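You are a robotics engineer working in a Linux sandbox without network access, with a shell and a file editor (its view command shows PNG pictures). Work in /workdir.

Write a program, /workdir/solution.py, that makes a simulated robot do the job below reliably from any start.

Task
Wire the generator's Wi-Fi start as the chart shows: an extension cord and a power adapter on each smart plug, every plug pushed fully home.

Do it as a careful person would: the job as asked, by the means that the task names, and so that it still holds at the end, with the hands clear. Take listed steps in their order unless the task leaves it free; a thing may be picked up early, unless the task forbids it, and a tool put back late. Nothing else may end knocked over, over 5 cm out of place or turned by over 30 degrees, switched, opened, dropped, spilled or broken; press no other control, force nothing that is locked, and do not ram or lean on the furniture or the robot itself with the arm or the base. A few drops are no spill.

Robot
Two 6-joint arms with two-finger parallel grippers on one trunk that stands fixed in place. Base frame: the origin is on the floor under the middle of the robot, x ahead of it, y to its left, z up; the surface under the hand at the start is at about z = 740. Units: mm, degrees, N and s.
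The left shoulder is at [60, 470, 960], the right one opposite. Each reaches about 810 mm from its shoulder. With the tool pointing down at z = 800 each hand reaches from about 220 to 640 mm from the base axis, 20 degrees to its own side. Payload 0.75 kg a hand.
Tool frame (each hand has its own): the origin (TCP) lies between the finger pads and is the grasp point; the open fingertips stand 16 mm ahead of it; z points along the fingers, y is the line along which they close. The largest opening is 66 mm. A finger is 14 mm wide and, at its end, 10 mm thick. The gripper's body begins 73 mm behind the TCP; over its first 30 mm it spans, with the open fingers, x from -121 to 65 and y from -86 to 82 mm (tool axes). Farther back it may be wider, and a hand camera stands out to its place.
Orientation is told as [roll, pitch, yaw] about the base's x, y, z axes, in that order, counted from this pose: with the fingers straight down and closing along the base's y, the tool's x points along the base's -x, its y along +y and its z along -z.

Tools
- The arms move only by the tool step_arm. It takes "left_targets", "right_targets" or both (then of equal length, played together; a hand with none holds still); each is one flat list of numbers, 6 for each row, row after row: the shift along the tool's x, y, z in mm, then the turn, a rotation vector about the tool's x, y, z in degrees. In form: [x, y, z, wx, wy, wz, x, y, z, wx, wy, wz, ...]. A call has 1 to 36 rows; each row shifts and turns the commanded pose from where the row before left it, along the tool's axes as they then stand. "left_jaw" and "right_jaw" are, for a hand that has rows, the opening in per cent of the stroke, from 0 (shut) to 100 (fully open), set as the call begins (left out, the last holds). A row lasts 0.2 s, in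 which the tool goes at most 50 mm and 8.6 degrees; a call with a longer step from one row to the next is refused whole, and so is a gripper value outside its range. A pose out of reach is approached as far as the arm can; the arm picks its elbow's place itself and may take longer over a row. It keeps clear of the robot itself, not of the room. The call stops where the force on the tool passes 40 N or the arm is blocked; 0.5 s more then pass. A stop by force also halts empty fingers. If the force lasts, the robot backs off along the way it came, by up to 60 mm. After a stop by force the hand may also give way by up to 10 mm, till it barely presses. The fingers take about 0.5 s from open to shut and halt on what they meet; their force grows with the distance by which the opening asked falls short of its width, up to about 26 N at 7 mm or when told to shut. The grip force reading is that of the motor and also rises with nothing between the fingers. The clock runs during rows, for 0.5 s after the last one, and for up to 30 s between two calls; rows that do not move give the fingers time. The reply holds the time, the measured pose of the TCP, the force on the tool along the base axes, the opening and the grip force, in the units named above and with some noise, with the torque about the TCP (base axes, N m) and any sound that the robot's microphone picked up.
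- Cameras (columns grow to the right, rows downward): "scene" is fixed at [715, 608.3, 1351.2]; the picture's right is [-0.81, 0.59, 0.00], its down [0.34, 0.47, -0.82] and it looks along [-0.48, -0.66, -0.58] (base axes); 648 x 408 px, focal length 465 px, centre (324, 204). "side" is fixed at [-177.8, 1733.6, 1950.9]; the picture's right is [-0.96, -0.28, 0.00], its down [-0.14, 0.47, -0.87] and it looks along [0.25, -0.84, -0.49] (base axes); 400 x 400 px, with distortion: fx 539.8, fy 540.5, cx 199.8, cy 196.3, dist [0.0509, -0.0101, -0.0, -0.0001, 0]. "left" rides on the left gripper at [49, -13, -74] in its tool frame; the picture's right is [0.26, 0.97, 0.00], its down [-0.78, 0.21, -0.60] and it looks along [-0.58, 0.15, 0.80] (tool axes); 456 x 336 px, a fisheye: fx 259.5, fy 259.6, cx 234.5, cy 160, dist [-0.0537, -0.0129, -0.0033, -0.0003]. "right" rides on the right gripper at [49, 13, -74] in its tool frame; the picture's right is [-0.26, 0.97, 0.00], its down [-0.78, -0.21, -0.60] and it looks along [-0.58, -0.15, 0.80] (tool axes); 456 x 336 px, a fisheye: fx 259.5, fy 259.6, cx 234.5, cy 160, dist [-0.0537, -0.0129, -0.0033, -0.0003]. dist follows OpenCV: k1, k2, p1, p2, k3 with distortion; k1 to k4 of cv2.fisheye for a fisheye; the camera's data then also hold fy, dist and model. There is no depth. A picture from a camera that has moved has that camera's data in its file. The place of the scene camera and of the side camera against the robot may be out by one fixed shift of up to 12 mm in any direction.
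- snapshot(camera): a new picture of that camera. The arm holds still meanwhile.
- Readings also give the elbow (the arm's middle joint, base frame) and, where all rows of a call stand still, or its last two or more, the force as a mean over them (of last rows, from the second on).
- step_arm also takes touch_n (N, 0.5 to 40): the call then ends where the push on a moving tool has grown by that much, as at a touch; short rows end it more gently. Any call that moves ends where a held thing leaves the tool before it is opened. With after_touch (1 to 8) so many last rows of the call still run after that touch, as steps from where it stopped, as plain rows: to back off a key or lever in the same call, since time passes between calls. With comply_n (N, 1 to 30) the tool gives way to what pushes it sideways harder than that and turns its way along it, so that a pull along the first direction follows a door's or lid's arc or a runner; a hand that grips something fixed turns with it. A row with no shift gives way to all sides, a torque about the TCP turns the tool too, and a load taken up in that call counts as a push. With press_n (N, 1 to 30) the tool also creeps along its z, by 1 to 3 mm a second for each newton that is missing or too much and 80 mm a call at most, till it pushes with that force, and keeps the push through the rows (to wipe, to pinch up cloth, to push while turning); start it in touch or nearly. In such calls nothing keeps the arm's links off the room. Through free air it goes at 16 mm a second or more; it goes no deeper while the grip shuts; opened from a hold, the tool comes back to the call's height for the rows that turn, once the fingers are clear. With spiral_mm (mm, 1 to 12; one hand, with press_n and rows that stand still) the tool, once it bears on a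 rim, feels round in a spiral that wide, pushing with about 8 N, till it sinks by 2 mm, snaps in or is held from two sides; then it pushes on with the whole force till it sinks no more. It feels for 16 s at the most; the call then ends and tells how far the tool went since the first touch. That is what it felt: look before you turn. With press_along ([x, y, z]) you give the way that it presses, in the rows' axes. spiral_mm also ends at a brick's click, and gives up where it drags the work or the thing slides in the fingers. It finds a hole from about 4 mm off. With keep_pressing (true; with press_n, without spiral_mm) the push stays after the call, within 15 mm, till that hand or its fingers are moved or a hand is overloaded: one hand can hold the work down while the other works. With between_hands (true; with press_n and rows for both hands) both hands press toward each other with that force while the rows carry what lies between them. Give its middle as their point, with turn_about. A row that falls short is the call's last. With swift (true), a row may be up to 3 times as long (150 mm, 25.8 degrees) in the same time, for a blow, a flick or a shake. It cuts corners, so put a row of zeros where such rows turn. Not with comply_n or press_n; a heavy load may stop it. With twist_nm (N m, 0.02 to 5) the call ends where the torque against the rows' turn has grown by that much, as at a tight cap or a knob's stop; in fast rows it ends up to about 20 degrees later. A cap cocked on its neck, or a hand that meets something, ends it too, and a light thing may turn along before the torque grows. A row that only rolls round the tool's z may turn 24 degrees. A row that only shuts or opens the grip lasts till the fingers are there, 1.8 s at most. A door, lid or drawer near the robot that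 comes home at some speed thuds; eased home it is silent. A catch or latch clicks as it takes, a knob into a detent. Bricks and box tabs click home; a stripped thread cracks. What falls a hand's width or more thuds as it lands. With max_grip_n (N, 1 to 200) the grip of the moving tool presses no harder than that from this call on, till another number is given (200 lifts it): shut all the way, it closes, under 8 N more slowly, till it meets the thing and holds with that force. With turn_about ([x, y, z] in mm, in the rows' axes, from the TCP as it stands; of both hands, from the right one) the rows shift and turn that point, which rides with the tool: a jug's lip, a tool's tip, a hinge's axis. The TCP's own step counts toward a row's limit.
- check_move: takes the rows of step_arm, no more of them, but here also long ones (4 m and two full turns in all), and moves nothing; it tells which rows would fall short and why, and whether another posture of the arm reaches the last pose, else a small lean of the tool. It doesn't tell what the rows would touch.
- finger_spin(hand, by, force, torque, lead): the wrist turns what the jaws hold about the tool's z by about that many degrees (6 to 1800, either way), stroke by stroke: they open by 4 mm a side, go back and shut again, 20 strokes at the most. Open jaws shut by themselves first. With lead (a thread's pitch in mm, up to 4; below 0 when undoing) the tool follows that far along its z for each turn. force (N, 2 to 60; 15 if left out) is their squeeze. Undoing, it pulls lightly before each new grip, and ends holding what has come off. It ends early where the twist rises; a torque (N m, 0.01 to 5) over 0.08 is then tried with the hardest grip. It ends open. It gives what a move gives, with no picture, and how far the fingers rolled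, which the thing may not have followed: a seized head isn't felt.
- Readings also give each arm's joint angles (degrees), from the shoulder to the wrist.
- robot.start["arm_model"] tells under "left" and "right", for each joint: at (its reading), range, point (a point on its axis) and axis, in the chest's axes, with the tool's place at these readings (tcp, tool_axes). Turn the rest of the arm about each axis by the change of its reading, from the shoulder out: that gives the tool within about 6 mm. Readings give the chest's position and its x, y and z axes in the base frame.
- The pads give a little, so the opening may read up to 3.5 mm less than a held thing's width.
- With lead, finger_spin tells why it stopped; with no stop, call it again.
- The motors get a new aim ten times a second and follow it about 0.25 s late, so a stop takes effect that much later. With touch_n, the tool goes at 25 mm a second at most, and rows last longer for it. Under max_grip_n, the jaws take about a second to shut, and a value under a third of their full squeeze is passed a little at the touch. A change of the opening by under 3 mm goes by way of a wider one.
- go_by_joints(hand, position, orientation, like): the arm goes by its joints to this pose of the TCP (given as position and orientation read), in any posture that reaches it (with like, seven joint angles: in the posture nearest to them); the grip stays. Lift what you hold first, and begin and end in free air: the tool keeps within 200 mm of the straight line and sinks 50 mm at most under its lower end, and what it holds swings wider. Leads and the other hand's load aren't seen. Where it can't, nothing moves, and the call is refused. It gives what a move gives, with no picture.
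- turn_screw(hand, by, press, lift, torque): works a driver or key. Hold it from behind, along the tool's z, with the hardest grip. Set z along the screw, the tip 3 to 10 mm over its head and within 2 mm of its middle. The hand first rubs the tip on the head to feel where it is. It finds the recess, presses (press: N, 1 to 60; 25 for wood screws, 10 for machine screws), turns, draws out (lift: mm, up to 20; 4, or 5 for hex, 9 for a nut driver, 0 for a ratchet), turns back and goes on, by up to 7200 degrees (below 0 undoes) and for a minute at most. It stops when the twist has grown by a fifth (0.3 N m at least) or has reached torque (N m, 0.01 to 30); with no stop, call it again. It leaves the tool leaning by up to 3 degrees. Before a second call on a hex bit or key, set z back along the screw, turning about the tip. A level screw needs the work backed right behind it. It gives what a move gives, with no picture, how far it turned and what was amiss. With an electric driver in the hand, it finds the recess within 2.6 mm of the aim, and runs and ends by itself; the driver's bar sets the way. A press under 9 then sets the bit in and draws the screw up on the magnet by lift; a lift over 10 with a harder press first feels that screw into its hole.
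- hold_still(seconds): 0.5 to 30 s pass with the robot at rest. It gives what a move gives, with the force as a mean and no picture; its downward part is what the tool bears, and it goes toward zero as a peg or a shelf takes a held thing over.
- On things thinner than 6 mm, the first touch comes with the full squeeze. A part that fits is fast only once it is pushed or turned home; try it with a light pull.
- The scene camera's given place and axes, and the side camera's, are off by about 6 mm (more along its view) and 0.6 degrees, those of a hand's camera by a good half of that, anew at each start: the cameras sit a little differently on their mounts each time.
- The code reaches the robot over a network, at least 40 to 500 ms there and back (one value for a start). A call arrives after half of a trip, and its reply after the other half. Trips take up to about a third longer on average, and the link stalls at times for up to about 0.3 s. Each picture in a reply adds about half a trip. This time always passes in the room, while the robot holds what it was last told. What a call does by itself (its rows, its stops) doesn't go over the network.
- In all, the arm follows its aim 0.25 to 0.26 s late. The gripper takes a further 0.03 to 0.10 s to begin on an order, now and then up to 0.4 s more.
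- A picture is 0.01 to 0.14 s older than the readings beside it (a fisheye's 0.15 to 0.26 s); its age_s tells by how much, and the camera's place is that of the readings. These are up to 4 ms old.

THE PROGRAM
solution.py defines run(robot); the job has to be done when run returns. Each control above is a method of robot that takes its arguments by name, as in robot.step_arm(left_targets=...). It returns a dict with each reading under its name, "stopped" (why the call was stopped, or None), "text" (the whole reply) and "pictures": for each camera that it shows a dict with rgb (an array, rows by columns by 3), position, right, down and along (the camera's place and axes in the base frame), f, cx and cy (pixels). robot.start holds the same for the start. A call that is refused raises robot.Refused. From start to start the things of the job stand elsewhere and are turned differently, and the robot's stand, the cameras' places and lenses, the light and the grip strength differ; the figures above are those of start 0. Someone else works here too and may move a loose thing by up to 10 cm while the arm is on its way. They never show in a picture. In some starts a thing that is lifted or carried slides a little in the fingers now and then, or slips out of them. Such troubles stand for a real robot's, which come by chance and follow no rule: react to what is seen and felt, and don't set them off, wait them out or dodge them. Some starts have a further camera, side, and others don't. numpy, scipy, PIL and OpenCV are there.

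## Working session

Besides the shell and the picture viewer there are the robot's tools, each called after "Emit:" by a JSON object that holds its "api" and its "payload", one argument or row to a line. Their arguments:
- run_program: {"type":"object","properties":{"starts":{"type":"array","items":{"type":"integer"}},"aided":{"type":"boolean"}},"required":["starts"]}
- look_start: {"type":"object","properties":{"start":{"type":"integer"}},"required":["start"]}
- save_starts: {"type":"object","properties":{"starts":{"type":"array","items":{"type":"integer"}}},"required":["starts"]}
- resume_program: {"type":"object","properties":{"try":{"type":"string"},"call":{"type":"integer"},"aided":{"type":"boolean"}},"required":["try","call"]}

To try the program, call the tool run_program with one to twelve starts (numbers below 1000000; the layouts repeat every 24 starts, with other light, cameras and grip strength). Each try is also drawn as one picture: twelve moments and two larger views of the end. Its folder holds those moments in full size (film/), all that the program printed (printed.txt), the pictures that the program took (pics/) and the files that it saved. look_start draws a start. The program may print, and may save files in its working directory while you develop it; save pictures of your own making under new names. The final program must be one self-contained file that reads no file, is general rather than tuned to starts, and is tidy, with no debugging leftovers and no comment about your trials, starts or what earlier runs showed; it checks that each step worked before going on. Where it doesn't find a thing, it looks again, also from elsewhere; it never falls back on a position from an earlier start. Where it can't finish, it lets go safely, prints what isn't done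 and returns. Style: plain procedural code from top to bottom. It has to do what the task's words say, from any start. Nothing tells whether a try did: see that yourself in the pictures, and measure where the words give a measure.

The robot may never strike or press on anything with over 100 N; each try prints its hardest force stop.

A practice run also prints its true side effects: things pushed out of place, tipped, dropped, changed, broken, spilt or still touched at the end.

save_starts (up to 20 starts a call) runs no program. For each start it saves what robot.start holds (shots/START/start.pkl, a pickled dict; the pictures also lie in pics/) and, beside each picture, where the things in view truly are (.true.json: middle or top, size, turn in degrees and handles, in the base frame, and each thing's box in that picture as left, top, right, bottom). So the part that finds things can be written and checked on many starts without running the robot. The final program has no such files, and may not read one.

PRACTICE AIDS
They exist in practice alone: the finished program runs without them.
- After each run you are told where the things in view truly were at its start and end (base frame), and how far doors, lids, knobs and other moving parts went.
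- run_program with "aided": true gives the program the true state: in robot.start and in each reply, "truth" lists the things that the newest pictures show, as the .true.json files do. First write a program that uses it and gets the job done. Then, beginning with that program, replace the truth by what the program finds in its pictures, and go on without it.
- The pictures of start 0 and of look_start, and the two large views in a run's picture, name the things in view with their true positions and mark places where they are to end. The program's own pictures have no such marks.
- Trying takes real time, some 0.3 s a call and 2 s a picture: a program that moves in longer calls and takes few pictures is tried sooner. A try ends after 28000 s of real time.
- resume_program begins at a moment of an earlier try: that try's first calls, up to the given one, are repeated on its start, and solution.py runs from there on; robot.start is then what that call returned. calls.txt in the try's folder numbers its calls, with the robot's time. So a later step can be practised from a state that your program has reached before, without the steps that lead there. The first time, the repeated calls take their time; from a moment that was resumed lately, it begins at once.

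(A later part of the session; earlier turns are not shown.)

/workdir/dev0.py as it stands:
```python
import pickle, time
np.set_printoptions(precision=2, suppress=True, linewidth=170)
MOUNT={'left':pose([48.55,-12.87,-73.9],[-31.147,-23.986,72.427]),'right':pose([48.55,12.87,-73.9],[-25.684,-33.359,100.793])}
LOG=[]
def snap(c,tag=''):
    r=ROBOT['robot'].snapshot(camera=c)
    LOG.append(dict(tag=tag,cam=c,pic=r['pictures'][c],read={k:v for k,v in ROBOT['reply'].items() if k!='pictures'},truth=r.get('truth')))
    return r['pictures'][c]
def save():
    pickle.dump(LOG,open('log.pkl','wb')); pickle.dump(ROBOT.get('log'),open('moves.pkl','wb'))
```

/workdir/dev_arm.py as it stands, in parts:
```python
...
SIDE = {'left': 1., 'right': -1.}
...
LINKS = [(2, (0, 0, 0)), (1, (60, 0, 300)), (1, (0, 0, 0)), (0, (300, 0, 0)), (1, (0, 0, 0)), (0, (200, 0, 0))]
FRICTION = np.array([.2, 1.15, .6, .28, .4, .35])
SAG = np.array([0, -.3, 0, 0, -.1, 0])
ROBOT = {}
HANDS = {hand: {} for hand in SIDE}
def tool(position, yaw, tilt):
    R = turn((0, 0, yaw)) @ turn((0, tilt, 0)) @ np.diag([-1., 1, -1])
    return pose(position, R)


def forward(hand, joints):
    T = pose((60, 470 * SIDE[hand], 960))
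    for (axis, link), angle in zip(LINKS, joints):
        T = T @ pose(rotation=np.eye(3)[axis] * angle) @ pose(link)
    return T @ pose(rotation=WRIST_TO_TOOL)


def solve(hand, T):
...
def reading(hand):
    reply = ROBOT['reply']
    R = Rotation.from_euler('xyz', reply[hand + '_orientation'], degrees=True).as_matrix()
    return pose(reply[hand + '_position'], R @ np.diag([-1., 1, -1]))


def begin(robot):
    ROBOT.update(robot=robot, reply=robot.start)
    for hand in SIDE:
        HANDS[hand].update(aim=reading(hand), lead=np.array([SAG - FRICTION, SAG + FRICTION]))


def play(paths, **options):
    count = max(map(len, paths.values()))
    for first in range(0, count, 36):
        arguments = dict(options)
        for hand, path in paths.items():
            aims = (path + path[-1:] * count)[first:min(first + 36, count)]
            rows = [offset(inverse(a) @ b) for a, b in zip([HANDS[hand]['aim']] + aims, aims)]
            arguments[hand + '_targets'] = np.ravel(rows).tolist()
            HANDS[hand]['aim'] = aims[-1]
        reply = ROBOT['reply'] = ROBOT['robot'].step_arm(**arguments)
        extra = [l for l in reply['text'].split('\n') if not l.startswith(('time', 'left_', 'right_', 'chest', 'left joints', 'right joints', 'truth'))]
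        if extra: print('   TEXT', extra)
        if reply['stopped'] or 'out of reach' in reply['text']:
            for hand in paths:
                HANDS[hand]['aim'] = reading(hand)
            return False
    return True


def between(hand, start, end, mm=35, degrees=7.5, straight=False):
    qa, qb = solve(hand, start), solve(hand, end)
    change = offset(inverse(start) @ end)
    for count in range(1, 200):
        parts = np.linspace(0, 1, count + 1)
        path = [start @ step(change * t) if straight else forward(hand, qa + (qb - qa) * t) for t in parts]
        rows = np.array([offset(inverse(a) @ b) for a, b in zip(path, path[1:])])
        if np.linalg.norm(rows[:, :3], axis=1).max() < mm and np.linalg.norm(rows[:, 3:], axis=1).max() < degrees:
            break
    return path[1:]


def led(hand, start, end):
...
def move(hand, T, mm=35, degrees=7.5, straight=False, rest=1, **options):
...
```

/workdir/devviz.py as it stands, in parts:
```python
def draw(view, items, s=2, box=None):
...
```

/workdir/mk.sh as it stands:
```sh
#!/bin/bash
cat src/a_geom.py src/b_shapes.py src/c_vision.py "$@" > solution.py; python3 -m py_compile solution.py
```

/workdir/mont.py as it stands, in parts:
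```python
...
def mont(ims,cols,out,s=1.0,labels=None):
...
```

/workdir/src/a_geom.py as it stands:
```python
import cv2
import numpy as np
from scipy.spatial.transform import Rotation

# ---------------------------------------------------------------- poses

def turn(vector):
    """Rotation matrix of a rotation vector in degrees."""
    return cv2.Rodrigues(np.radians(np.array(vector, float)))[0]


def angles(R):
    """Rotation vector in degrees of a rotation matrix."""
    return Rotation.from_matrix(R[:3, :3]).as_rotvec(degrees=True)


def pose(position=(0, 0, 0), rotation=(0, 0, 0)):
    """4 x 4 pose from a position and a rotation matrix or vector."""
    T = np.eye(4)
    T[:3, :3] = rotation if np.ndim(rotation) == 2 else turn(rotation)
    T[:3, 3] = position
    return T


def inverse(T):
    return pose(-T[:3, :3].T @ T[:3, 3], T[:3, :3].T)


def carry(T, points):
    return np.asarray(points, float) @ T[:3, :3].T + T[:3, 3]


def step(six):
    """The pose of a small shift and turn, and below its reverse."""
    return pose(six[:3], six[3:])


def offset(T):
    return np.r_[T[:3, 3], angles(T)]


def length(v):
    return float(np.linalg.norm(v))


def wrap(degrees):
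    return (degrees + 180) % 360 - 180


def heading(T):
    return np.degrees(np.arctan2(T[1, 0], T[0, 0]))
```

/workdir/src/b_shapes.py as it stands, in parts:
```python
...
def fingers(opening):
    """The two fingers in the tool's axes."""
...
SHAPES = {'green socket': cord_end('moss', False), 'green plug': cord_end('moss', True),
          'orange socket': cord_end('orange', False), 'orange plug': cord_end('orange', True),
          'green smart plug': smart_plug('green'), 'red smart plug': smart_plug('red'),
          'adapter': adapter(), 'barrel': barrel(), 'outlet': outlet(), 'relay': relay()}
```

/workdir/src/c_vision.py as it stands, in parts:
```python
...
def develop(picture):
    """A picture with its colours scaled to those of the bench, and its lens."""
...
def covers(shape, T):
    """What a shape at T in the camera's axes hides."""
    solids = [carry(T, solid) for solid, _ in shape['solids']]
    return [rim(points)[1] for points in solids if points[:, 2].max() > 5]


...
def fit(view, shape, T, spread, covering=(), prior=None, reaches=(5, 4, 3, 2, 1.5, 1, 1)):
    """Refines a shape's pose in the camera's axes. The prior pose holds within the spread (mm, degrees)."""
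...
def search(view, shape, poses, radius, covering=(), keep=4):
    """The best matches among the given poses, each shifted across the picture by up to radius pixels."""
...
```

View /workdir/v/a.png

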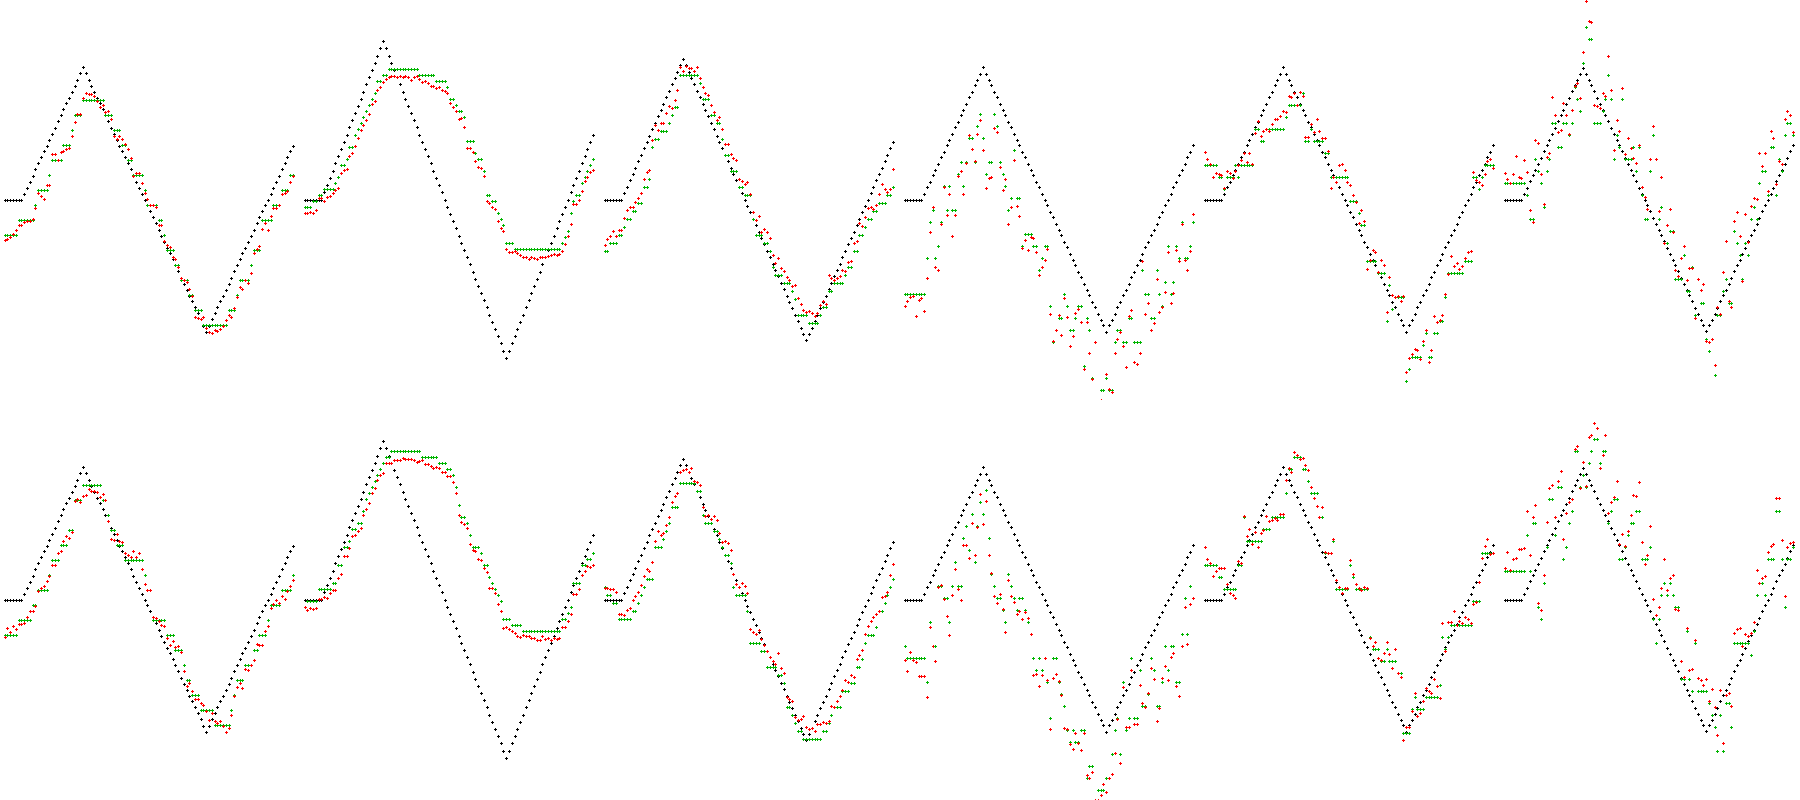

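```bash
cd /workdir; python3 - <<'EOF'
s=open('dev_arm.py').read()
s=s.replace("FRICTION = np.array([.2, 1.15, .6, .28, .4, .35])\nSAG = np.array([0, -.3, 0, 0, -.1, 0])","FRICTION = np.array([.16, 1.0, .35, .1, .17, .1])\nSAG = np.array([.05, -.7, .2, 0, -.1, 0])")
s=s.replace("""    return path[1:]

""","""    floor = min(start[2, 3], end[2, 3])
    return [pose((0, 0, max(0, floor - T[2, 3]))) @ T for T in path[1:]]

""")
s=s.replace("for count in range(1, 200):","for count in range(1, 400):")
s=s.replace("'right joints', 'truth'","'right joints', 'truth', 'stops so far'")
s+='''

def settle(hand, T, within=1., tries=4, **options):
    for _ in range(tries):
        before = reading(hand)
        if not move(hand, T, straight=True, mm=15, **options):
            return False
        q = solve(hand, reading(hand))
        change = q - solve(hand, before)
        lead = solve(hand, HANDS[hand]['aim']) - q
        expected = np.where(change > 0, *HANDS[hand]['lead'][::-1])
        HANDS[hand]['lead'] += np.where(np.abs(change) > .1, .5 * np.clip(lead - expected, -1, 1), 0) * [1, 1, 1, .5, .5, .5]
        if length(reading(hand)[:3, 3] - T[:3, 3]) < within:
            break
    return True


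def grip(hand, opening, rows=4, **options):
    return play({hand: [HANDS[hand]['aim']] * rows}, **{hand + '_jaw': float(np.clip(opening / .662, 0, 100))}, **options)
'''
open('dev_arm.py','w').write(s)
EOF
cat > dev1.py <<'EOF'

def campose(pic):
    u,_,vt=np.linalg.svd(np.array([pic['right'],pic['down'],pic['along']]).T)
    return pose(pic['position'],u@vt)

def calibrate(hand, pic):
    view=develop(pic); F=fingers(66.2)
    F={'solids':F['solids'][:2],'marks':[]}
    T0=inverse(MOUNT[hand])
    T=search(view,F,[T0],25)[0]
    r=fit(view,F,T,[4,4,4,.3,.3,.3],prior=T0)
    HANDS[hand]['mount']=inverse(r['T'])
    print('mount',hand,offset(inverse(MOUNT[hand])@HANDS[hand]['mount']),r['match'])

def look(hand,tag=''):
    pic=snap(hand,tag); view=develop(pic)
    view['tool']=campose(pic)@inverse(MOUNT[hand]); view['mount']=HANDS[hand]['mount']; view['camera']=view['tool']@view['mount']
    view['cover']=covers(fingers(ROBOT['reply'][hand+'_opening']),inverse(view['mount']))
    LOG[-1]['mount']=view['mount']; LOG[-1]['fits']=[]
    return view

def locate(view,kind,guess,radius=30,yaws=(0,),spread=(20,20,20,6,6,20),cover=()):
    S=SHAPES[kind]; T0=inverse(view['camera'])@guess; cov=list(view['cover'])+list(cover)
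    C=search(view,S,[T0@pose(rotation=(0,0,y)) for y in yaws],radius,cov,keep=2) if radius else [T0]
    R=[fit(view,S,T,spread,cov,prior=T0) for T in C] or [dict(T=T0,match=0,share=0)]
    r=max(R,key=lambda r:r['match'])
    LOG[-1]['fits'].append((kind,r['T'],cov))
    r['W']=view['camera']@r['T']; r['in']=view['mount']@r['T']
    print('  fit',kind,'m %.2f sh %.2f'%(r['match'],r['share']),'d',offset(inverse(guess)@r['W']))
    return r

REST={'cord':750.5,'smart':755.5,'adapter':755.,'barrel':746.4}
def truth_pose(t):
    n=t['name']; c=np.array(t['centre'],float)
    if 'smart' in n: return pose(c,(0,0,t['yaw']-90))@pose((10.9,-5.1,0))
    d=10.5 if 'barrel' in n else 15.8 if 'adapter' in n else 25.8 if 'socket' in n else 18.2
    return pose(c,(0,0,t['yaw']+90))@pose((d,0,0))
def truth(name,k=0):
    return truth_pose([t for t in ROBOT['robot'].start['truth'] if t['name']==name][k])
def grasp_pose(x,y,height,tilt=35,clear=1.5):
    c,s=np.cos(np.radians(tilt)),np.sin(np.radians(tilt))
    zc=17-(height-clear-4.9*s)/c
    return tool((x,y,0),180,tilt)@pose((-3,0,-zc))
def level(W):
    return pose(W[:3,3],(0,0,heading(W)))
def lift(T,dz): return pose((0,0,dz))@T
def F(h): 
    r=ROBOT['reply']; return np.array(r[h+'_force']),np.array(r[h+'_torque']),r[h+'_opening'],r[h+'_finger_force']
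def pick(h,kind,W,G,opening=66):
    T=level(W)@G
    move(h,lift(T,120),**{h+'_jaw':opening/.662}); move(h,lift(T,60),straight=True)
    for dz in (60,25,12):
        if dz<60: settle(h,lift(T,dz),2,2)
        v=look(h,kind); r=locate(v,kind,W,50 if dz==60 else 12,(-10,0,10)); W=r['W']
        T=W@G
    settle(h,T,1,3); print('at',offset(inverse(T)@reading(h)),F(h))
    v=look(h,kind); locate(v,kind,W,0)
    grip(h,0,6); print('shut',F(h))
    move(h,lift(T,60),straight=True,mm=15); print('up',F(h))
    v=look(h,kind); r=locate(v,kind,v['tool']@inverse(G),15,spread=(5,5,5,8,8,8))
    return r['in']
EOF
cat > e6.py <<'EOF'
def run(robot):
    begin(robot)
    for h in SIDE: calibrate(h,robot.start['pictures'][h])
    move('right',tool((350,-350,1000),0,0))
    h='left'; kind='orange plug'
    I=pick(h,kind,truth('short orange cord plug'),grasp_pose(-11,0,10.5),45)
    B=pose((547.8,200.9,778.2))
    S=lambda B:B@pose((0,31.1,0))@pose(rotation=(0,90,0))@pose(rotation=(180,0,0))
    move(h,lift(reading(h),80),straight=True)
    T=lift(S(B),100)@inverse(I); print(solve(h,T),T)
    move(h,T)
    for dz in (60,35,22,19):
        settle(h,lift(S(B),dz)@inverse(I),1,3)
        v=look(h,'ins'); r=locate(v,kind,v['tool']@I,8,spread=(3,3,3,5,5,5)); I=r['in']
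        b=locate(v,'outlet',B,40 if dz==60 else 8,cover=covers(SHAPES[kind],r['T']),spread=(10,10,10,3,3,3)); B=b['W']
        print('rel',offset(inverse(S(B))@r['W']))
    snap('scene'); save(); pickle.dump((HANDS,I,B),open('state.pkl','wb'))
EOF
cat > show.py <<'EOF'
import sys,pickle
exec(open('src/a_geom.py').read()+open('src/b_shapes.py').read()+open('src/c_vision.py').read()+open('devviz.py').read())
from mont import mont
L=pickle.load(open(sys.argv[1]+'/log.pkl','rb')); idx=eval(sys.argv[2]) if len(sys.argv)>2 else range(len(L))
s=float(sys.argv[3]) if len(sys.argv)>3 else 1.3
ims=[];lab=[]
for i in idx:
    l=L[i]
    if 'fits' in l: ims.append(draw(develop(l['pic']),[(SHAPES[k],T,c) for k,T,c in l['fits']],s))
    else: ims.append(cv2.resize(np.ascontiguousarray(l['pic']['rgb'][...,::-1]),(int(456*s),int(336*s))))
    lab.append(f"{i} {l['cam']} {l['tag']}")
mont(ims,int(1830/(456*s)),'v/a.png',1,lab)
EOF
./mk.sh dev_arm.py dev0.py dev1.py e6.py
```

```text
(no output)
```

Emit:
{"api": "run_program", "payload": {
  "starts": [0],
  "aided": true
}}

```text
start 0: the program ran to its end; ended at 37 s after 33 calls; force stops 0; side effects: rig orange cord plug is still touched; picture: runs/009_start0/film.png
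truly, at the start (base frame, mm): short orange extension cord middle [344.0, 224.0, 749.0]; short orange cord socket middle [392.0, 80.0, 750.0], turned -149.0 degrees; short orange cord plug middle [452.0, 105.0, 751.0], turned -149.0 degrees; short green extension cord middle [305.0, 222.0, 748.0]; short green cord socket middle [265.0, 74.0, 750.0], turned 175.0 degrees; short green cord plug middle [314.0, 63.0, 753.0], turned 172.0 degrees; adapter lead middle [453.0, -323.0, 743.0]; power adapter middle [432.0, -165.0, 755.0], turned 17.0 degrees; barrel plug middle [493.0, -144.0, 746.0], turned 17.0 degrees; adapter lead middle [246.0, -427.0, 742.0]; power adapter middle [286.0, -256.0, 755.0], turned -24.0 degrees; barrel plug middle [345.0, -279.0, 746.0], turned -24.0 degrees; green taped smart plug middle [419.0, -11.0, 755.0], turned 168.0 degrees; red taped smart plug middle [520.0, -49.0, 755.0], turned -172.0 degrees; wiring chart middle [710.0, -22.0, 873.0], turned -95.0 degrees
truly, at the end (base frame, mm): short orange extension cord middle [543.0, 307.0, 801.0]; short orange cord socket middle [456.0, 160.0, 756.0], turned 160.0 degrees; short orange cord plug middle [549.0, 230.0, 815.0], turned 90.0 degrees; short green extension cord middle [525.0, 317.0, 765.0]; short green cord socket middle [410.0, 223.0, 751.0], turned 136.0 degrees; short green cord plug middle [424.0, 197.0, 752.0], turned 135.0 degrees; adapter lead middle [453.0, -323.0, 743.0]; power adapter middle [432.0, -165.0, 755.0], turned 17.0 degrees; barrel plug middle [493.0, -144.0, 746.0], turned 17.0 degrees; adapter lead middle [246.0, -427.0, 742.0]; power adapter middle [286.0, -256.0, 755.0], turned -24.0 degrees; barrel plug middle [345.0, -279.0, 746.0], turned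 -24.0 degrees; green taped smart plug middle [419.0, -11.0, 755.0], turned 168.0 degrees; red taped smart plug middle [520.0, -49.0, 755.0], turned -172.0 degrees; wiring chart middle [710.0, -22.0, 873.0], turned -95.0 degrees
mount left [ 0.52  0.3   1.39 -0.34 -0.01 -0.11] 0.6521609424367415
mount right [-1.34  2.99  0.6  -0.07 -0.18  0.43] 0.5262626742566019
  fit orange plug m 0.96 sh 1.00 d [ 0.7   1.44 -2.26  0.29  0.22  0.75]
  fit orange plug m 0.92 sh 1.00 d [-0.13  0.88  0.43 -0.23  0.81 -0.02]
  fit orange plug m 0.90 sh 1.00 d [ 0.4  -0.17 -0.61  0.51  0.64 -0.07]
at [ 2.27 -0.19 -0.99 -0.03  0.37  0.06] (array([-4.3,  4.6,  6.9]), array([-0.01,  0.12, -0.11]), 45.1, 0.0)
  fit orange plug m 0.88 sh 1.00 d [-0.39 -0.31  0.02 -1.33  0.04 -0.09]
shut (array([-4.4,  2.7,  6.5]), array([-0.03,  0.21, -0.11]), 26.0, 25.7)
up (array([ 1.5, -2.1, -3.1]), array([-0.06, -0.12,  0.08]), 26.0, 25.9)
  fit orange plug m 0.82 sh 0.76 d [-2.77 -0.1  -1.53  1.08 -0.14 -0.82]
[ -37.14   23.59   18.81   91.83   30.1  -116.9 ] [[ -0.57  -0.02   0.82 540.22]
 [ -0.02   1.     0.01 231.99]
 [ -0.82  -0.01  -0.57 894.29]
 [  0.     0.     0.     1.  ]]
  fit orange plug m 0.46 sh 0.75 d [-0.12  0.11  0.21 -0.82 -0.25  0.65]
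  fit outlet m 0.82 sh 0.11 d [ 4.49  3.89 -3.64 -0.75  0.28  0.63]
rel [-62.55   6.13   4.87  -0.2   -0.15   0.45]
  fit orange plug m 0.50 sh 0.75 d [-0.01  0.09 -0.09  0.48  0.1   0.13]
  fit outlet m 0.73 sh 0.44 d [-2.32 -2.21  1.98  0.55 -0.12 -0.04]
rel [-31.59   0.24  -2.32   0.87  -0.13   0.8 ]
  fit orange plug m 0.47 sh 0.75 d [-0.03 -0.2  -0.06 -1.13  0.09 -0.26]
  fit outlet m 0.76 sh 0.59 d [ 0.26 -0.57  0.89 -0.01 -0.17 -0.04]
rel [-20.39   1.95  -0.89  -1.08  -0.12   0.37]
  fit orange plug m 0.48 sh 0.76 d [-0.   -0.17 -0.26 -0.89  0.27 -0.15]
  fit outlet m 0.79 sh 0.63 d [-0.41  0.67 -0.96 -0.1   0.09 -0.01]
rel [-19.36   0.8   -1.39  -1.04   0.29  -0.05]
```

```bash
cd /workdir; python3 show.py runs/009_start0
```

```text
(no output)
```

View /workdir/v/a.png

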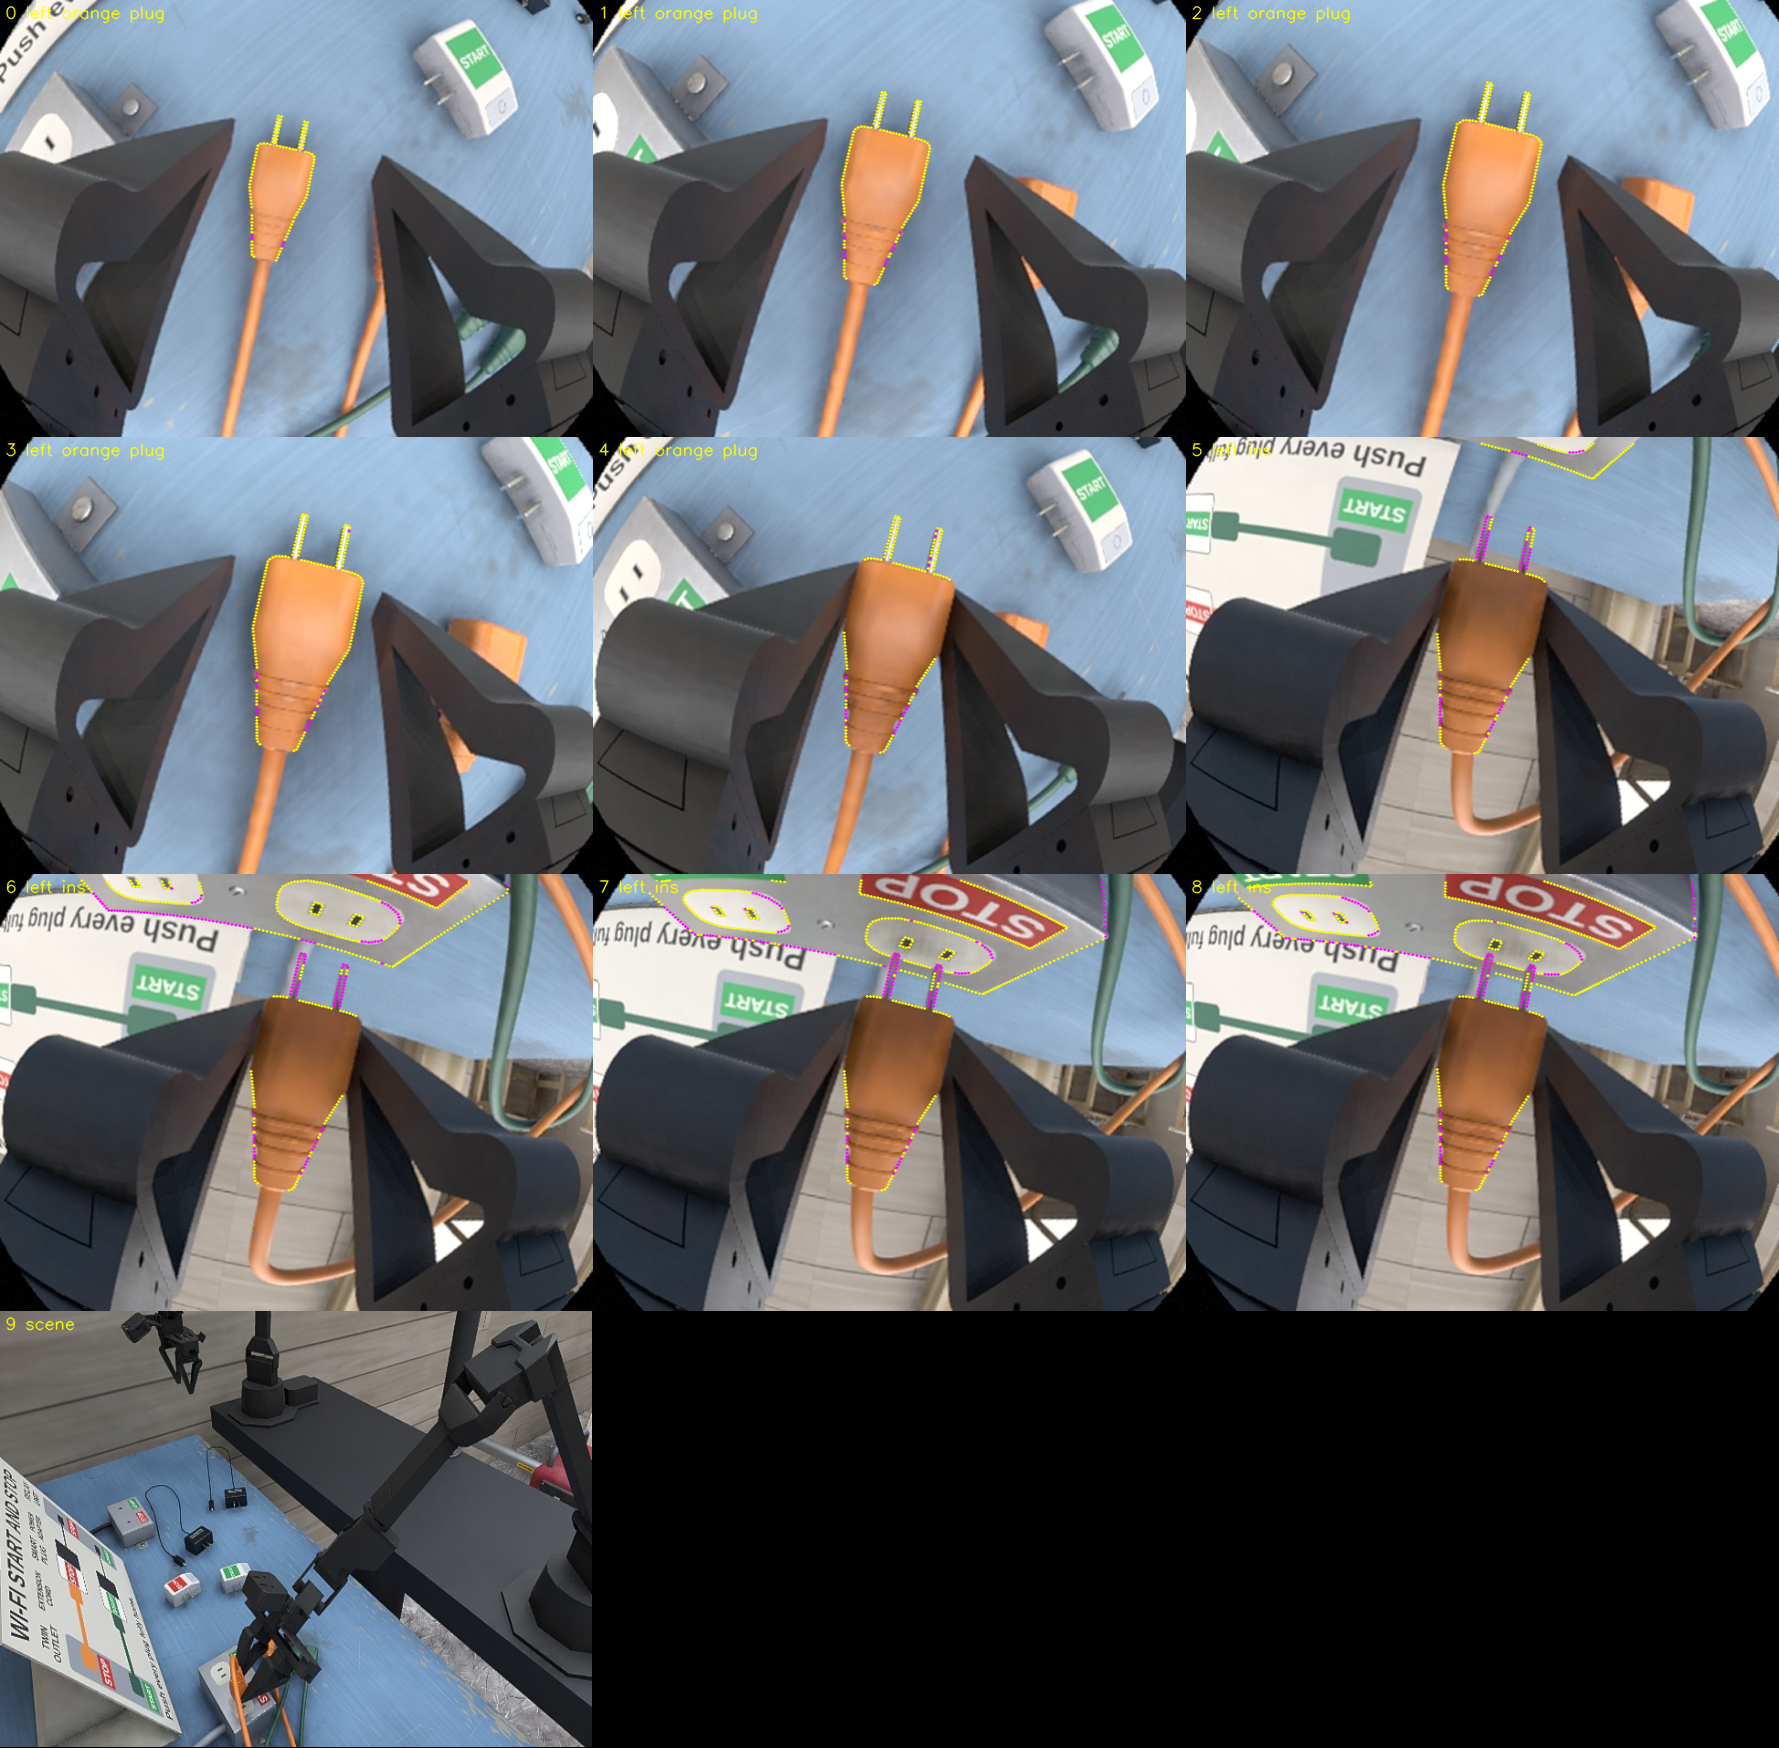

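View /workdir/runs/009_start0/film.png

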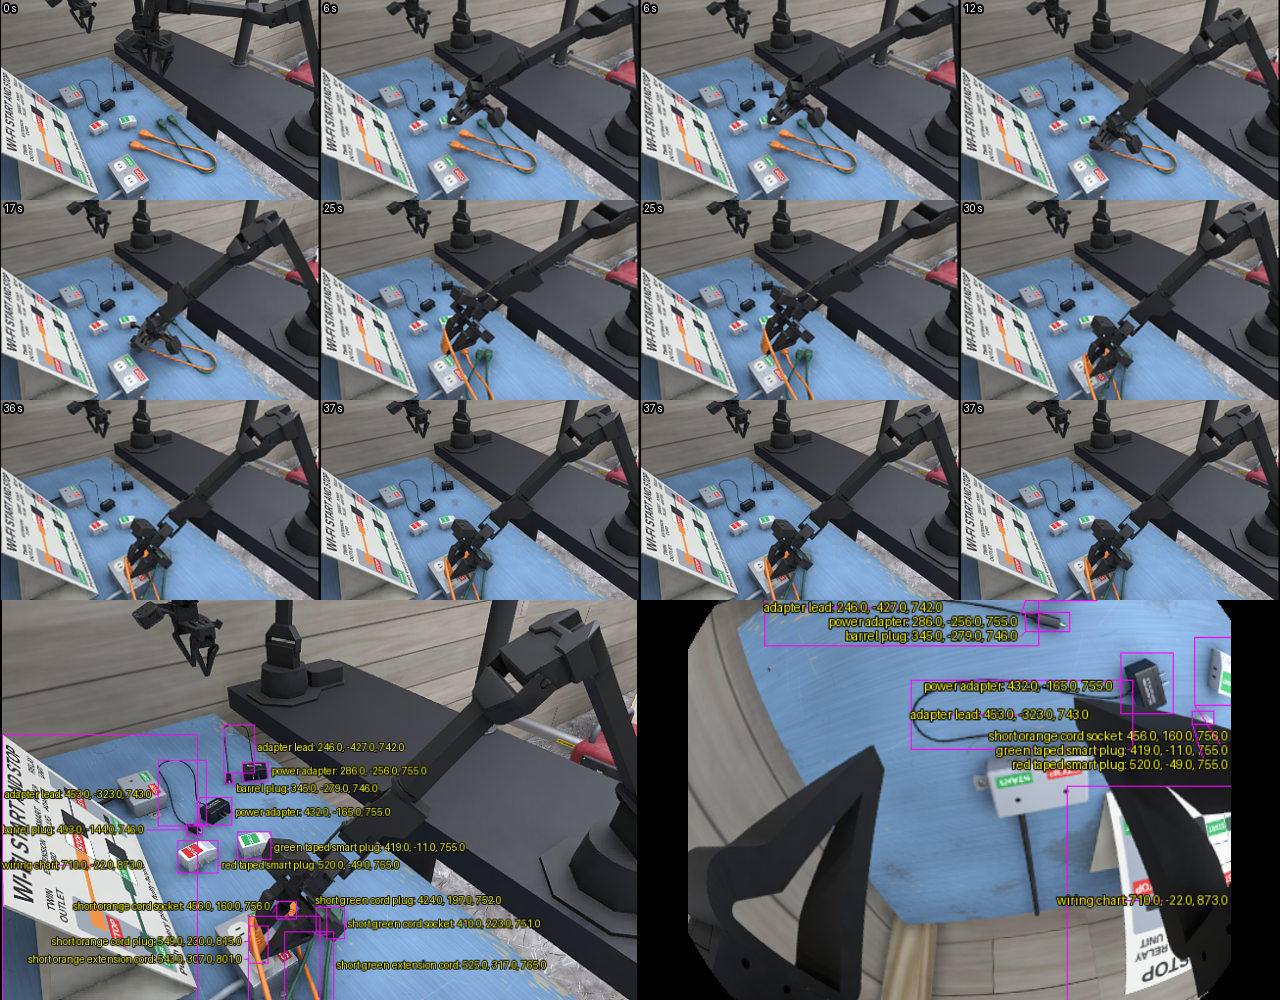

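```bash
cd /workdir; cat runs/009_start0/calls.txt | tail -6; cat > e7.py <<'EOF'
def run(robot):
    ROBOT.update(robot=robot,reply=robot.start)
    H,I,B=pickle.load(open('/workdir/runs/009_start0/state.pkl','rb')); HANDS.update(H)
    h='left'; kind='orange plug'
    S=lambda B:B@pose((0,31.1,0))@pose(rotation=(0,90,0))@pose(rotation=(180,0,0))
    def see(tag):
        nonlocal I,B
        v=look(h,tag); r=locate(v,kind,v['tool']@I,8,spread=(3,3,3,5,5,5)); I=r['in']
        b=locate(v,'outlet',B,8,cover=covers(SHAPES[kind],r['T']),spread=(10,10,10,3,3,3)); B=b['W']
        print(tag,'rel',offset(inverse(S(B))@r['W']),F(h))
    settle(h,lift(S(B),17)@inverse(I),.6,4); see('a')
    d=(inverse(reading(h))@S(B))[:3,0]
    t0=reading(h)
    r=ROBOT['reply']=robot.step_arm(left_targets=[0.]*18,press_n=20,spiral_mm=4,press_along=d.tolist())
    print(r['text'][:1800].split('truth')[0]); print(reading(h)[:3,3]-t0[:3,3]); see('b'); t0=reading(h)
    r=ROBOT['reply']=robot.step_arm(left_targets=[0.]*60,press_n=30,press_along=d.tolist())
    print(r['text'][:1800].split('truth')[0]); print(reading(h)[:3,3]-t0[:3,3]); see('c')
    save()
EOF
sed -i "s/^    print('  fit'/    if ROBOT.get('loud'): print('  fit'/" dev1.py; ./mk.sh dev_arm.py dev0.py dev1.py e7.py
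```

```text
28 34.8 s step_arm
29 35.7 s step_arm
30 35.8 s snapshot
31 37.0 s step_arm
32 37.0 s snapshot
33 37.4 s snapshot
```

Emit:
{"api": "resume_program", "payload": {
  "try": "009_start0",
  "call": 31
}}

```text
start 0: the program ran to its end; ended at 50 s after 8 calls; force stops 1, the hardest at 40 N; side effects: rig orange cord plug is still touched; picture: runs/010_start0/film.png
truly, at the start (base frame, mm): short orange extension cord middle [344.0, 224.0, 749.0]; short orange cord socket middle [392.0, 80.0, 750.0], turned -149.0 degrees; short orange cord plug middle [452.0, 105.0, 751.0], turned -149.0 degrees; short green extension cord middle [305.0, 222.0, 748.0]; short green cord socket middle [265.0, 74.0, 750.0], turned 175.0 degrees; short green cord plug middle [314.0, 63.0, 753.0], turned 172.0 degrees; adapter lead middle [453.0, -323.0, 743.0]; power adapter middle [432.0, -165.0, 755.0], turned 17.0 degrees; barrel plug middle [493.0, -144.0, 746.0], turned 17.0 degrees; adapter lead middle [246.0, -427.0, 742.0]; power adapter middle [286.0, -256.0, 755.0], turned -24.0 degrees; barrel plug middle [345.0, -279.0, 746.0], turned -24.0 degrees; green taped smart plug middle [419.0, -11.0, 755.0], turned 168.0 degrees; red taped smart plug middle [520.0, -49.0, 755.0], turned -172.0 degrees; wiring chart middle [710.0, -22.0, 873.0], turned -95.0 degrees
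truly, at the end (base frame, mm): short orange extension cord middle [529.0, 300.0, 789.0]; short orange cord socket middle [446.0, 142.0, 752.0], turned 164.0 degrees; short orange cord plug middle [550.0, 231.0, 800.0], turned 89.0 degrees; short green extension cord middle [502.0, 306.0, 757.0]; short green cord socket middle [391.0, 202.0, 751.0], turned 139.0 degrees; short green cord plug middle [409.0, 181.0, 753.0], turned 135.0 degrees; adapter lead middle [453.0, -323.0, 743.0]; power adapter middle [432.0, -165.0, 755.0], turned 17.0 degrees; barrel plug middle [493.0, -144.0, 746.0], turned 17.0 degrees; adapter lead middle [246.0, -427.0, 742.0]; power adapter middle [286.0, -256.0, 755.0], turned -24.0 degrees; barrel plug middle [345.0, -279.0, 746.0], turned -24.0 degrees; green taped smart plug middle [419.0, -11.0, 755.0], turned 168.0 degrees; red taped smart plug middle [520.0, -49.0, 755.0], turned -172.0 degrees; wiring chart middle [710.0, -22.0, 873.0], turned -95.0 degrees
a rel [-15.85  -1.5   -1.03  -2.96   1.1   -1.31] (array([-2.5,  1. ,  1.2]), array([ 0.02, -0.02,  0.09]), 25.7, 25.6)
time: 48.3
left_position: [542.8, 234.1, 796.5]
left_orientation: [-1.5, -57.7, 1.0]
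left_force: [-8.7, 3.8, 7.3]
left_mean force: [-4.44, 2.53, 10.19]
left_torque: [0.14, 0.25, 0.0]
left_opening: 25.6
left_finger_force: 26.2
left_joint angles: [36.6, 38.4, 0.0, 109.7, -121.3, 35.3, 148.7]
left_elbow: [248.4, 329.4, 1159.2]
right_position: [347.8, -352.7, 1005.5]
right_orientation: [0.5, -1.2, 0.0]
right_force: [1.5, 0.5, 1.0]
right_mean force: [0.89, 0.39, -0.13]
right_torque: [-0.03, 0.09, -0.03]
right_opening: 66.2
right_finger_force: 0.1
right_joint angles: [22.2, -8.9, 0.0, 110.5, 0.0, 77.1, 22.1]
right_elbow: [73.3, -465.4, 1267.3]
left joints allow a turn about the tool's z of: [320.0, -20.0]
the left tool went since the first touch: [0.1, -0.1, -8.1]
chest position: [-0.4, -0.1, 960.0]
chest axes: [[1.0, 0.0, 0.0004], [0.0, 1.0, 0.0], [-0.0004, 0.0, 1.0]]
stopped in row 3 (left hand): it sank and bears again, or is held from two sides; the commanded pose is now the measured one
[  0.9  -0.2 -12.9]
b rel [-4.15 -0.44 -1.36 -3.86  1.18 -0.48] (array([-8.7,  3.8,  7.3]), array([0.14, 0.25, 0.  ]), 25.6, 26.2)
time: 50.2
left_position: [545.1, 234.3, 795.0]
left_orientation: [-3.4, -59.4, 3.3]
left_force: [-9.8, 3.5, 8.5]
left_mean force: [-18.84, 8.13, 14.86]
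left_torque: [0.08, 0.04, 0.11]
left_opening: 25.7
left_finger_force: 25.5
left_joint angles: [36.7, 39.5, 0.0, 109.6, -123.5, 37.5, 152.2]
left_elbow: [250.4, 328.8, 1153.2]
right_position: [347.9, -352.8, 1005.4]
right_orientation: [0.5, -1.2, -0.1]
right_force: [-0.3, -0.7, 0.9]
right_mean force: [0.18, 0.92, 0.47]
right_torque: [-0.03, 0.09, 0.0]
right_opening: 66.2
right_finger_force: 0.1
right_joint angles: [22.1, -8.9, 0.0, 110.6, 0.1, 77.1, 22.1]
right_elbow: [73.3, -465.4, 1267.3]
left joints allow a turn about the tool's z of: [320.0, -20.0]
chest position: [-0.5, -0.1, 960.0]
chest axes: [[1.0, 0.0, 0.0005], [0.0, 1.0, 0.0], [-0.0005, 0.0, 1.0]]
stops so far: 1, the hardest at 40 N
stopped in row 6 (left hand): the force on the tool passed its limit at 40 N (the readings are from after the stop); the commanded pose is now the measured one
[ 2.3  0.2 -1.5]
c rel [-5.1   3.06 -2.23 -4.05 -2.63 -0.06] (array([-9.8,  3.5,  8.5]), array([0.08, 0.04, 0.11]), 25.7, 25.5)
```

```bash
cd /workdir; python3 show.py runs/010_start0
```

```text
(no output)
```

View /workdir/v/a.png

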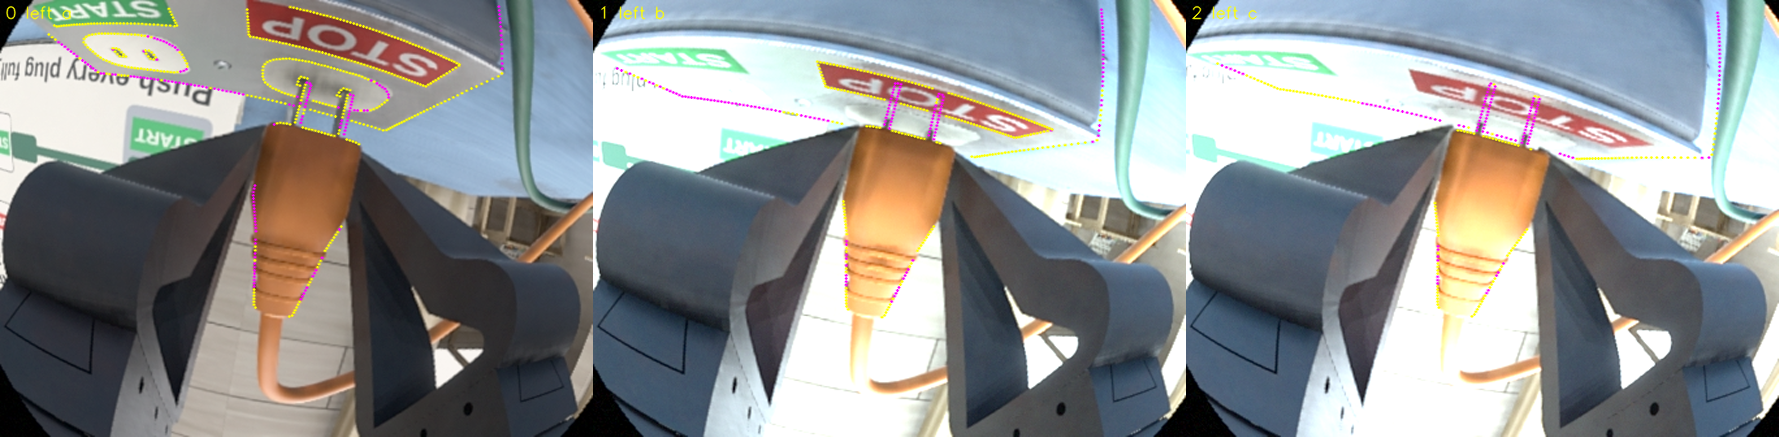

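```bash
cd /workdir; python3 - <<'EOF'
s=open('dev_arm.py').read()
s=s.replace("""        extra = [""","""        ROBOT.setdefault('calls', []).append(({h: (HANDS[h]['aim'], reading(h)) for h in SIDE}, {k: v for k, v in reply.items() if k not in ('pictures', 'truth')}))
        extra = [""")
s+='''

def jacobian(hand, q):
    """Shift (m) and turn of the TCP in base axes for each joint's turn."""
    T = pose((60, 470 * SIDE[hand], 960))
    points, axes = [], []
    for (axis, link), angle in zip(LINKS, q):
        points.append(T[:3, 3])
        axes.append(T[:3, axis])
        T = T @ pose(rotation=np.eye(3)[axis] * angle) @ pose(link)
    return np.c_[np.cross(axes, T[:3, 3] - points) / 1000, axes].T
'''
open('dev_arm.py','w').write(s)
s=open('dev0.py').read()
s+="    pickle.dump(ROBOT.get('calls'),open('calls.pkl','wb'))\n"
open('dev0.py','w').write(s)
EOF
cat > e8.py <<'EOF'
def run(robot):
    ROBOT.update(robot=robot,reply=robot.start)
    H,I,B=pickle.load(open('/workdir/runs/009_start0/state.pkl','rb')); HANDS.update(H)
    h='left'; HANDS[h]['aim']=reading(h); q0=solve(h,reading(h))
    rng=np.random.default_rng(0); D=[]
    for k in range(30):
        d=rng.normal(size=6)*[.8,.9,.9,1.5,1.2,2]+[0,.3,0,0,0,0]
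        T=forward(h,q0+d); P=between(h,HANDS[h]['aim'],T,10,3,True)
        if not play({h:P+[T]*3}): continue
        r=ROBOT['reply']; q=solve(h,reading(h))
        D.append((q0+d-q,jacobian(h,q).T@np.r_[r['left_force'],r['left_torque']]))
    D=np.array(D)
    for j in range(6):
        p=np.polyfit(np.radians(D[:,0,j]),D[:,1,j],1); print(j,'K',-p[0],'zero at',np.degrees(-p[1]/p[0]),'res',(np.polyval(p,np.radians(D[:,0,j]))-D[:,1,j]).std(),'range',D[:,0,j].std())
    print(np.linalg.lstsq(np.c_[np.radians(D[:,0]),np.ones(len(D))],D[:,1],rcond=None)[0].T)
EOF
./mk.sh dev_arm.py dev0.py dev1.py e8.py; cat runs/010_start0/calls.txt | tail
```

```text
30 35.4 s snapshot
31 36.5 s step_arm
32 37.8 s step_arm
33 39.0 s step_arm
34 40.2 s step_arm
35 40.2 s snapshot
36 48.3 s step_arm
37 48.3 s snapshot
38 50.2 s step_arm
39 50.3 s snapshot
```

Emit:
{"api": "resume_program", "payload": {
  "try": "010_start0",
  "call": 36
}}

```text
start 0: the program ran to its end; ended at 98 s after 30 calls; force stops 0; side effects: rig orange cord plug is still touched; picture: runs/011_start0/film.png
truly, at the start (base frame, mm): short orange extension cord middle [344.0, 224.0, 749.0]; short orange cord socket middle [392.0, 80.0, 750.0], turned -149.0 degrees; short orange cord plug middle [452.0, 105.0, 751.0], turned -149.0 degrees; short green extension cord middle [305.0, 222.0, 748.0]; short green cord socket middle [265.0, 74.0, 750.0], turned 175.0 degrees; short green cord plug middle [314.0, 63.0, 753.0], turned 172.0 degrees; adapter lead middle [453.0, -323.0, 743.0]; power adapter middle [432.0, -165.0, 755.0], turned 17.0 degrees; barrel plug middle [493.0, -144.0, 746.0], turned 17.0 degrees; adapter lead middle [246.0, -427.0, 742.0]; power adapter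 middle [286.0, -256.0, 755.0], turned -24.0 degrees; barrel plug middle [345.0, -279.0, 746.0], turned -24.0 degrees; green taped smart plug middle [419.0, -11.0, 755.0], turned 168.0 degrees; red taped smart plug middle [520.0, -49.0, 755.0], turned -172.0 degrees; wiring chart middle [710.0, -22.0, 873.0], turned -95.0 degrees
truly, at the end (base frame, mm): short orange extension cord middle [528.0, 301.0, 787.0]; short orange cord socket middle [448.0, 143.0, 752.0], turned 164.0 degrees; short orange cord plug middle [549.0, 231.0, 797.0], turned 89.0 degrees; short green extension cord middle [502.0, 307.0, 756.0]; short green cord socket middle [392.0, 202.0, 751.0], turned 139.0 degrees; short green cord plug middle [410.0, 181.0, 753.0], turned 136.0 degrees; adapter lead middle [453.0, -323.0, 743.0]; power adapter middle [432.0, -165.0, 755.0], turned 17.0 degrees; barrel plug middle [493.0, -144.0, 746.0], turned 17.0 degrees; adapter lead middle [246.0, -427.0, 742.0]; power adapter middle [286.0, -256.0, 755.0], turned -24.0 degrees; barrel plug middle [345.0, -279.0, 746.0], turned -24.0 degrees; green taped smart plug middle [419.0, -11.0, 755.0], turned 168.0 degrees; red taped smart plug middle [520.0, -49.0, 755.0], turned -172.0 degrees; wiring chart middle [710.0, -22.0, 873.0], turned -95.0 degrees
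   TEXT ['heard: snap']
0 K 165.6407146822475 zero at -0.012256982100416815 res 0.40772104848932544 range 0.9239833936526044
1 K 143.04410372281427 zero at -0.40083033779591526 res 1.7187279887013154 range 0.6996337957866874
2 K 291.0656269533491 zero at 0.040087109439291634 res 1.4188691073572626 range 0.6699565361528965
3 K 52.06244630849627 zero at 0.011839435162403641 res 0.4049446532859061 range 0.8903088209286649
4 K 94.38455498654804 zero at 0.14510533167615033 res 0.49613121044659747 range 0.5485139120105665
5 K 11.799175689780716 zero at 0.10345480828680315 res 0.08510519607464956 range 0.8146808988418229
[[-157.47    8.52   -0.77   12.31  -19.96    7.97   -0.17]
 [ -42.23 -121.38  -38.82   -3.02  183.57  -17.02   -0.4 ]
 [   5.91  -34.13 -222.37   92.36   19.84   -8.75    0.43]
 [  14.28    3.3    42.92  -28.89    5.06   -9.91   -0.06]
 [ -30.7    31.79    6.39    2.51  -65.62    4.21    0.1 ]
 [  -2.64   -0.45   -6.08   -5.82    1.08  -11.23    0.04]]
```

```bash
cd /workdir; cat > e8.py <<'EOF'
def run(robot):
    ROBOT.update(robot=robot,reply=robot.start)
    H,I,B=pickle.load(open('/workdir/runs/009_start0/state.pkl','rb')); HANDS.update(H)
    h='left'; HANDS[h]['aim']=reading(h); q0=solve(h,reading(h))
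    D=[]
    for j,a in enumerate([2.5,2.2,1.6,4,2.5,6]):
      for s in(.5,1,-.5,-1,1,-1):
        d=np.eye(6)[j]*a*s
        if j in (1,2,4): d=np.eye(6)[j]*a*(s*.8+.3)
        T=forward(h,q0+d); P=between(h,HANDS[h]['aim'],T,10,3,True)
        if not play({h:P+[T]*3}): continue
        r=ROBOT['reply']; q=solve(h,reading(h))
        D.append((q0+d-q,jacobian(h,q).T@np.r_[r['left_force'],r['left_torque']]))
        if 'heard' in r['text']: print({k:v for k,v in r.items() if not k.startswith(('left','right','text'))})
    D=np.array(D)
    for j in range(6):
        p=np.polyfit(D[:,1,j],np.radians(D[:,0,j]),1); print(j,'K',-1/p[0],'zero at',np.degrees(p[1]),'res',np.degrees(np.polyval(p,D[:,1,j])-np.radians(D[:,0,j])).std(),'range',D[:,0,j].std())
    print(np.linalg.lstsq(np.c_[np.radians(D[:,0]),np.ones(len(D))],D[:,1],rcond=None)[0].T)
    pickle.dump(D,open('D.pkl','wb'))
EOF
./mk.sh dev_arm.py dev0.py dev1.py e8.py
```

```text
(no output)
```

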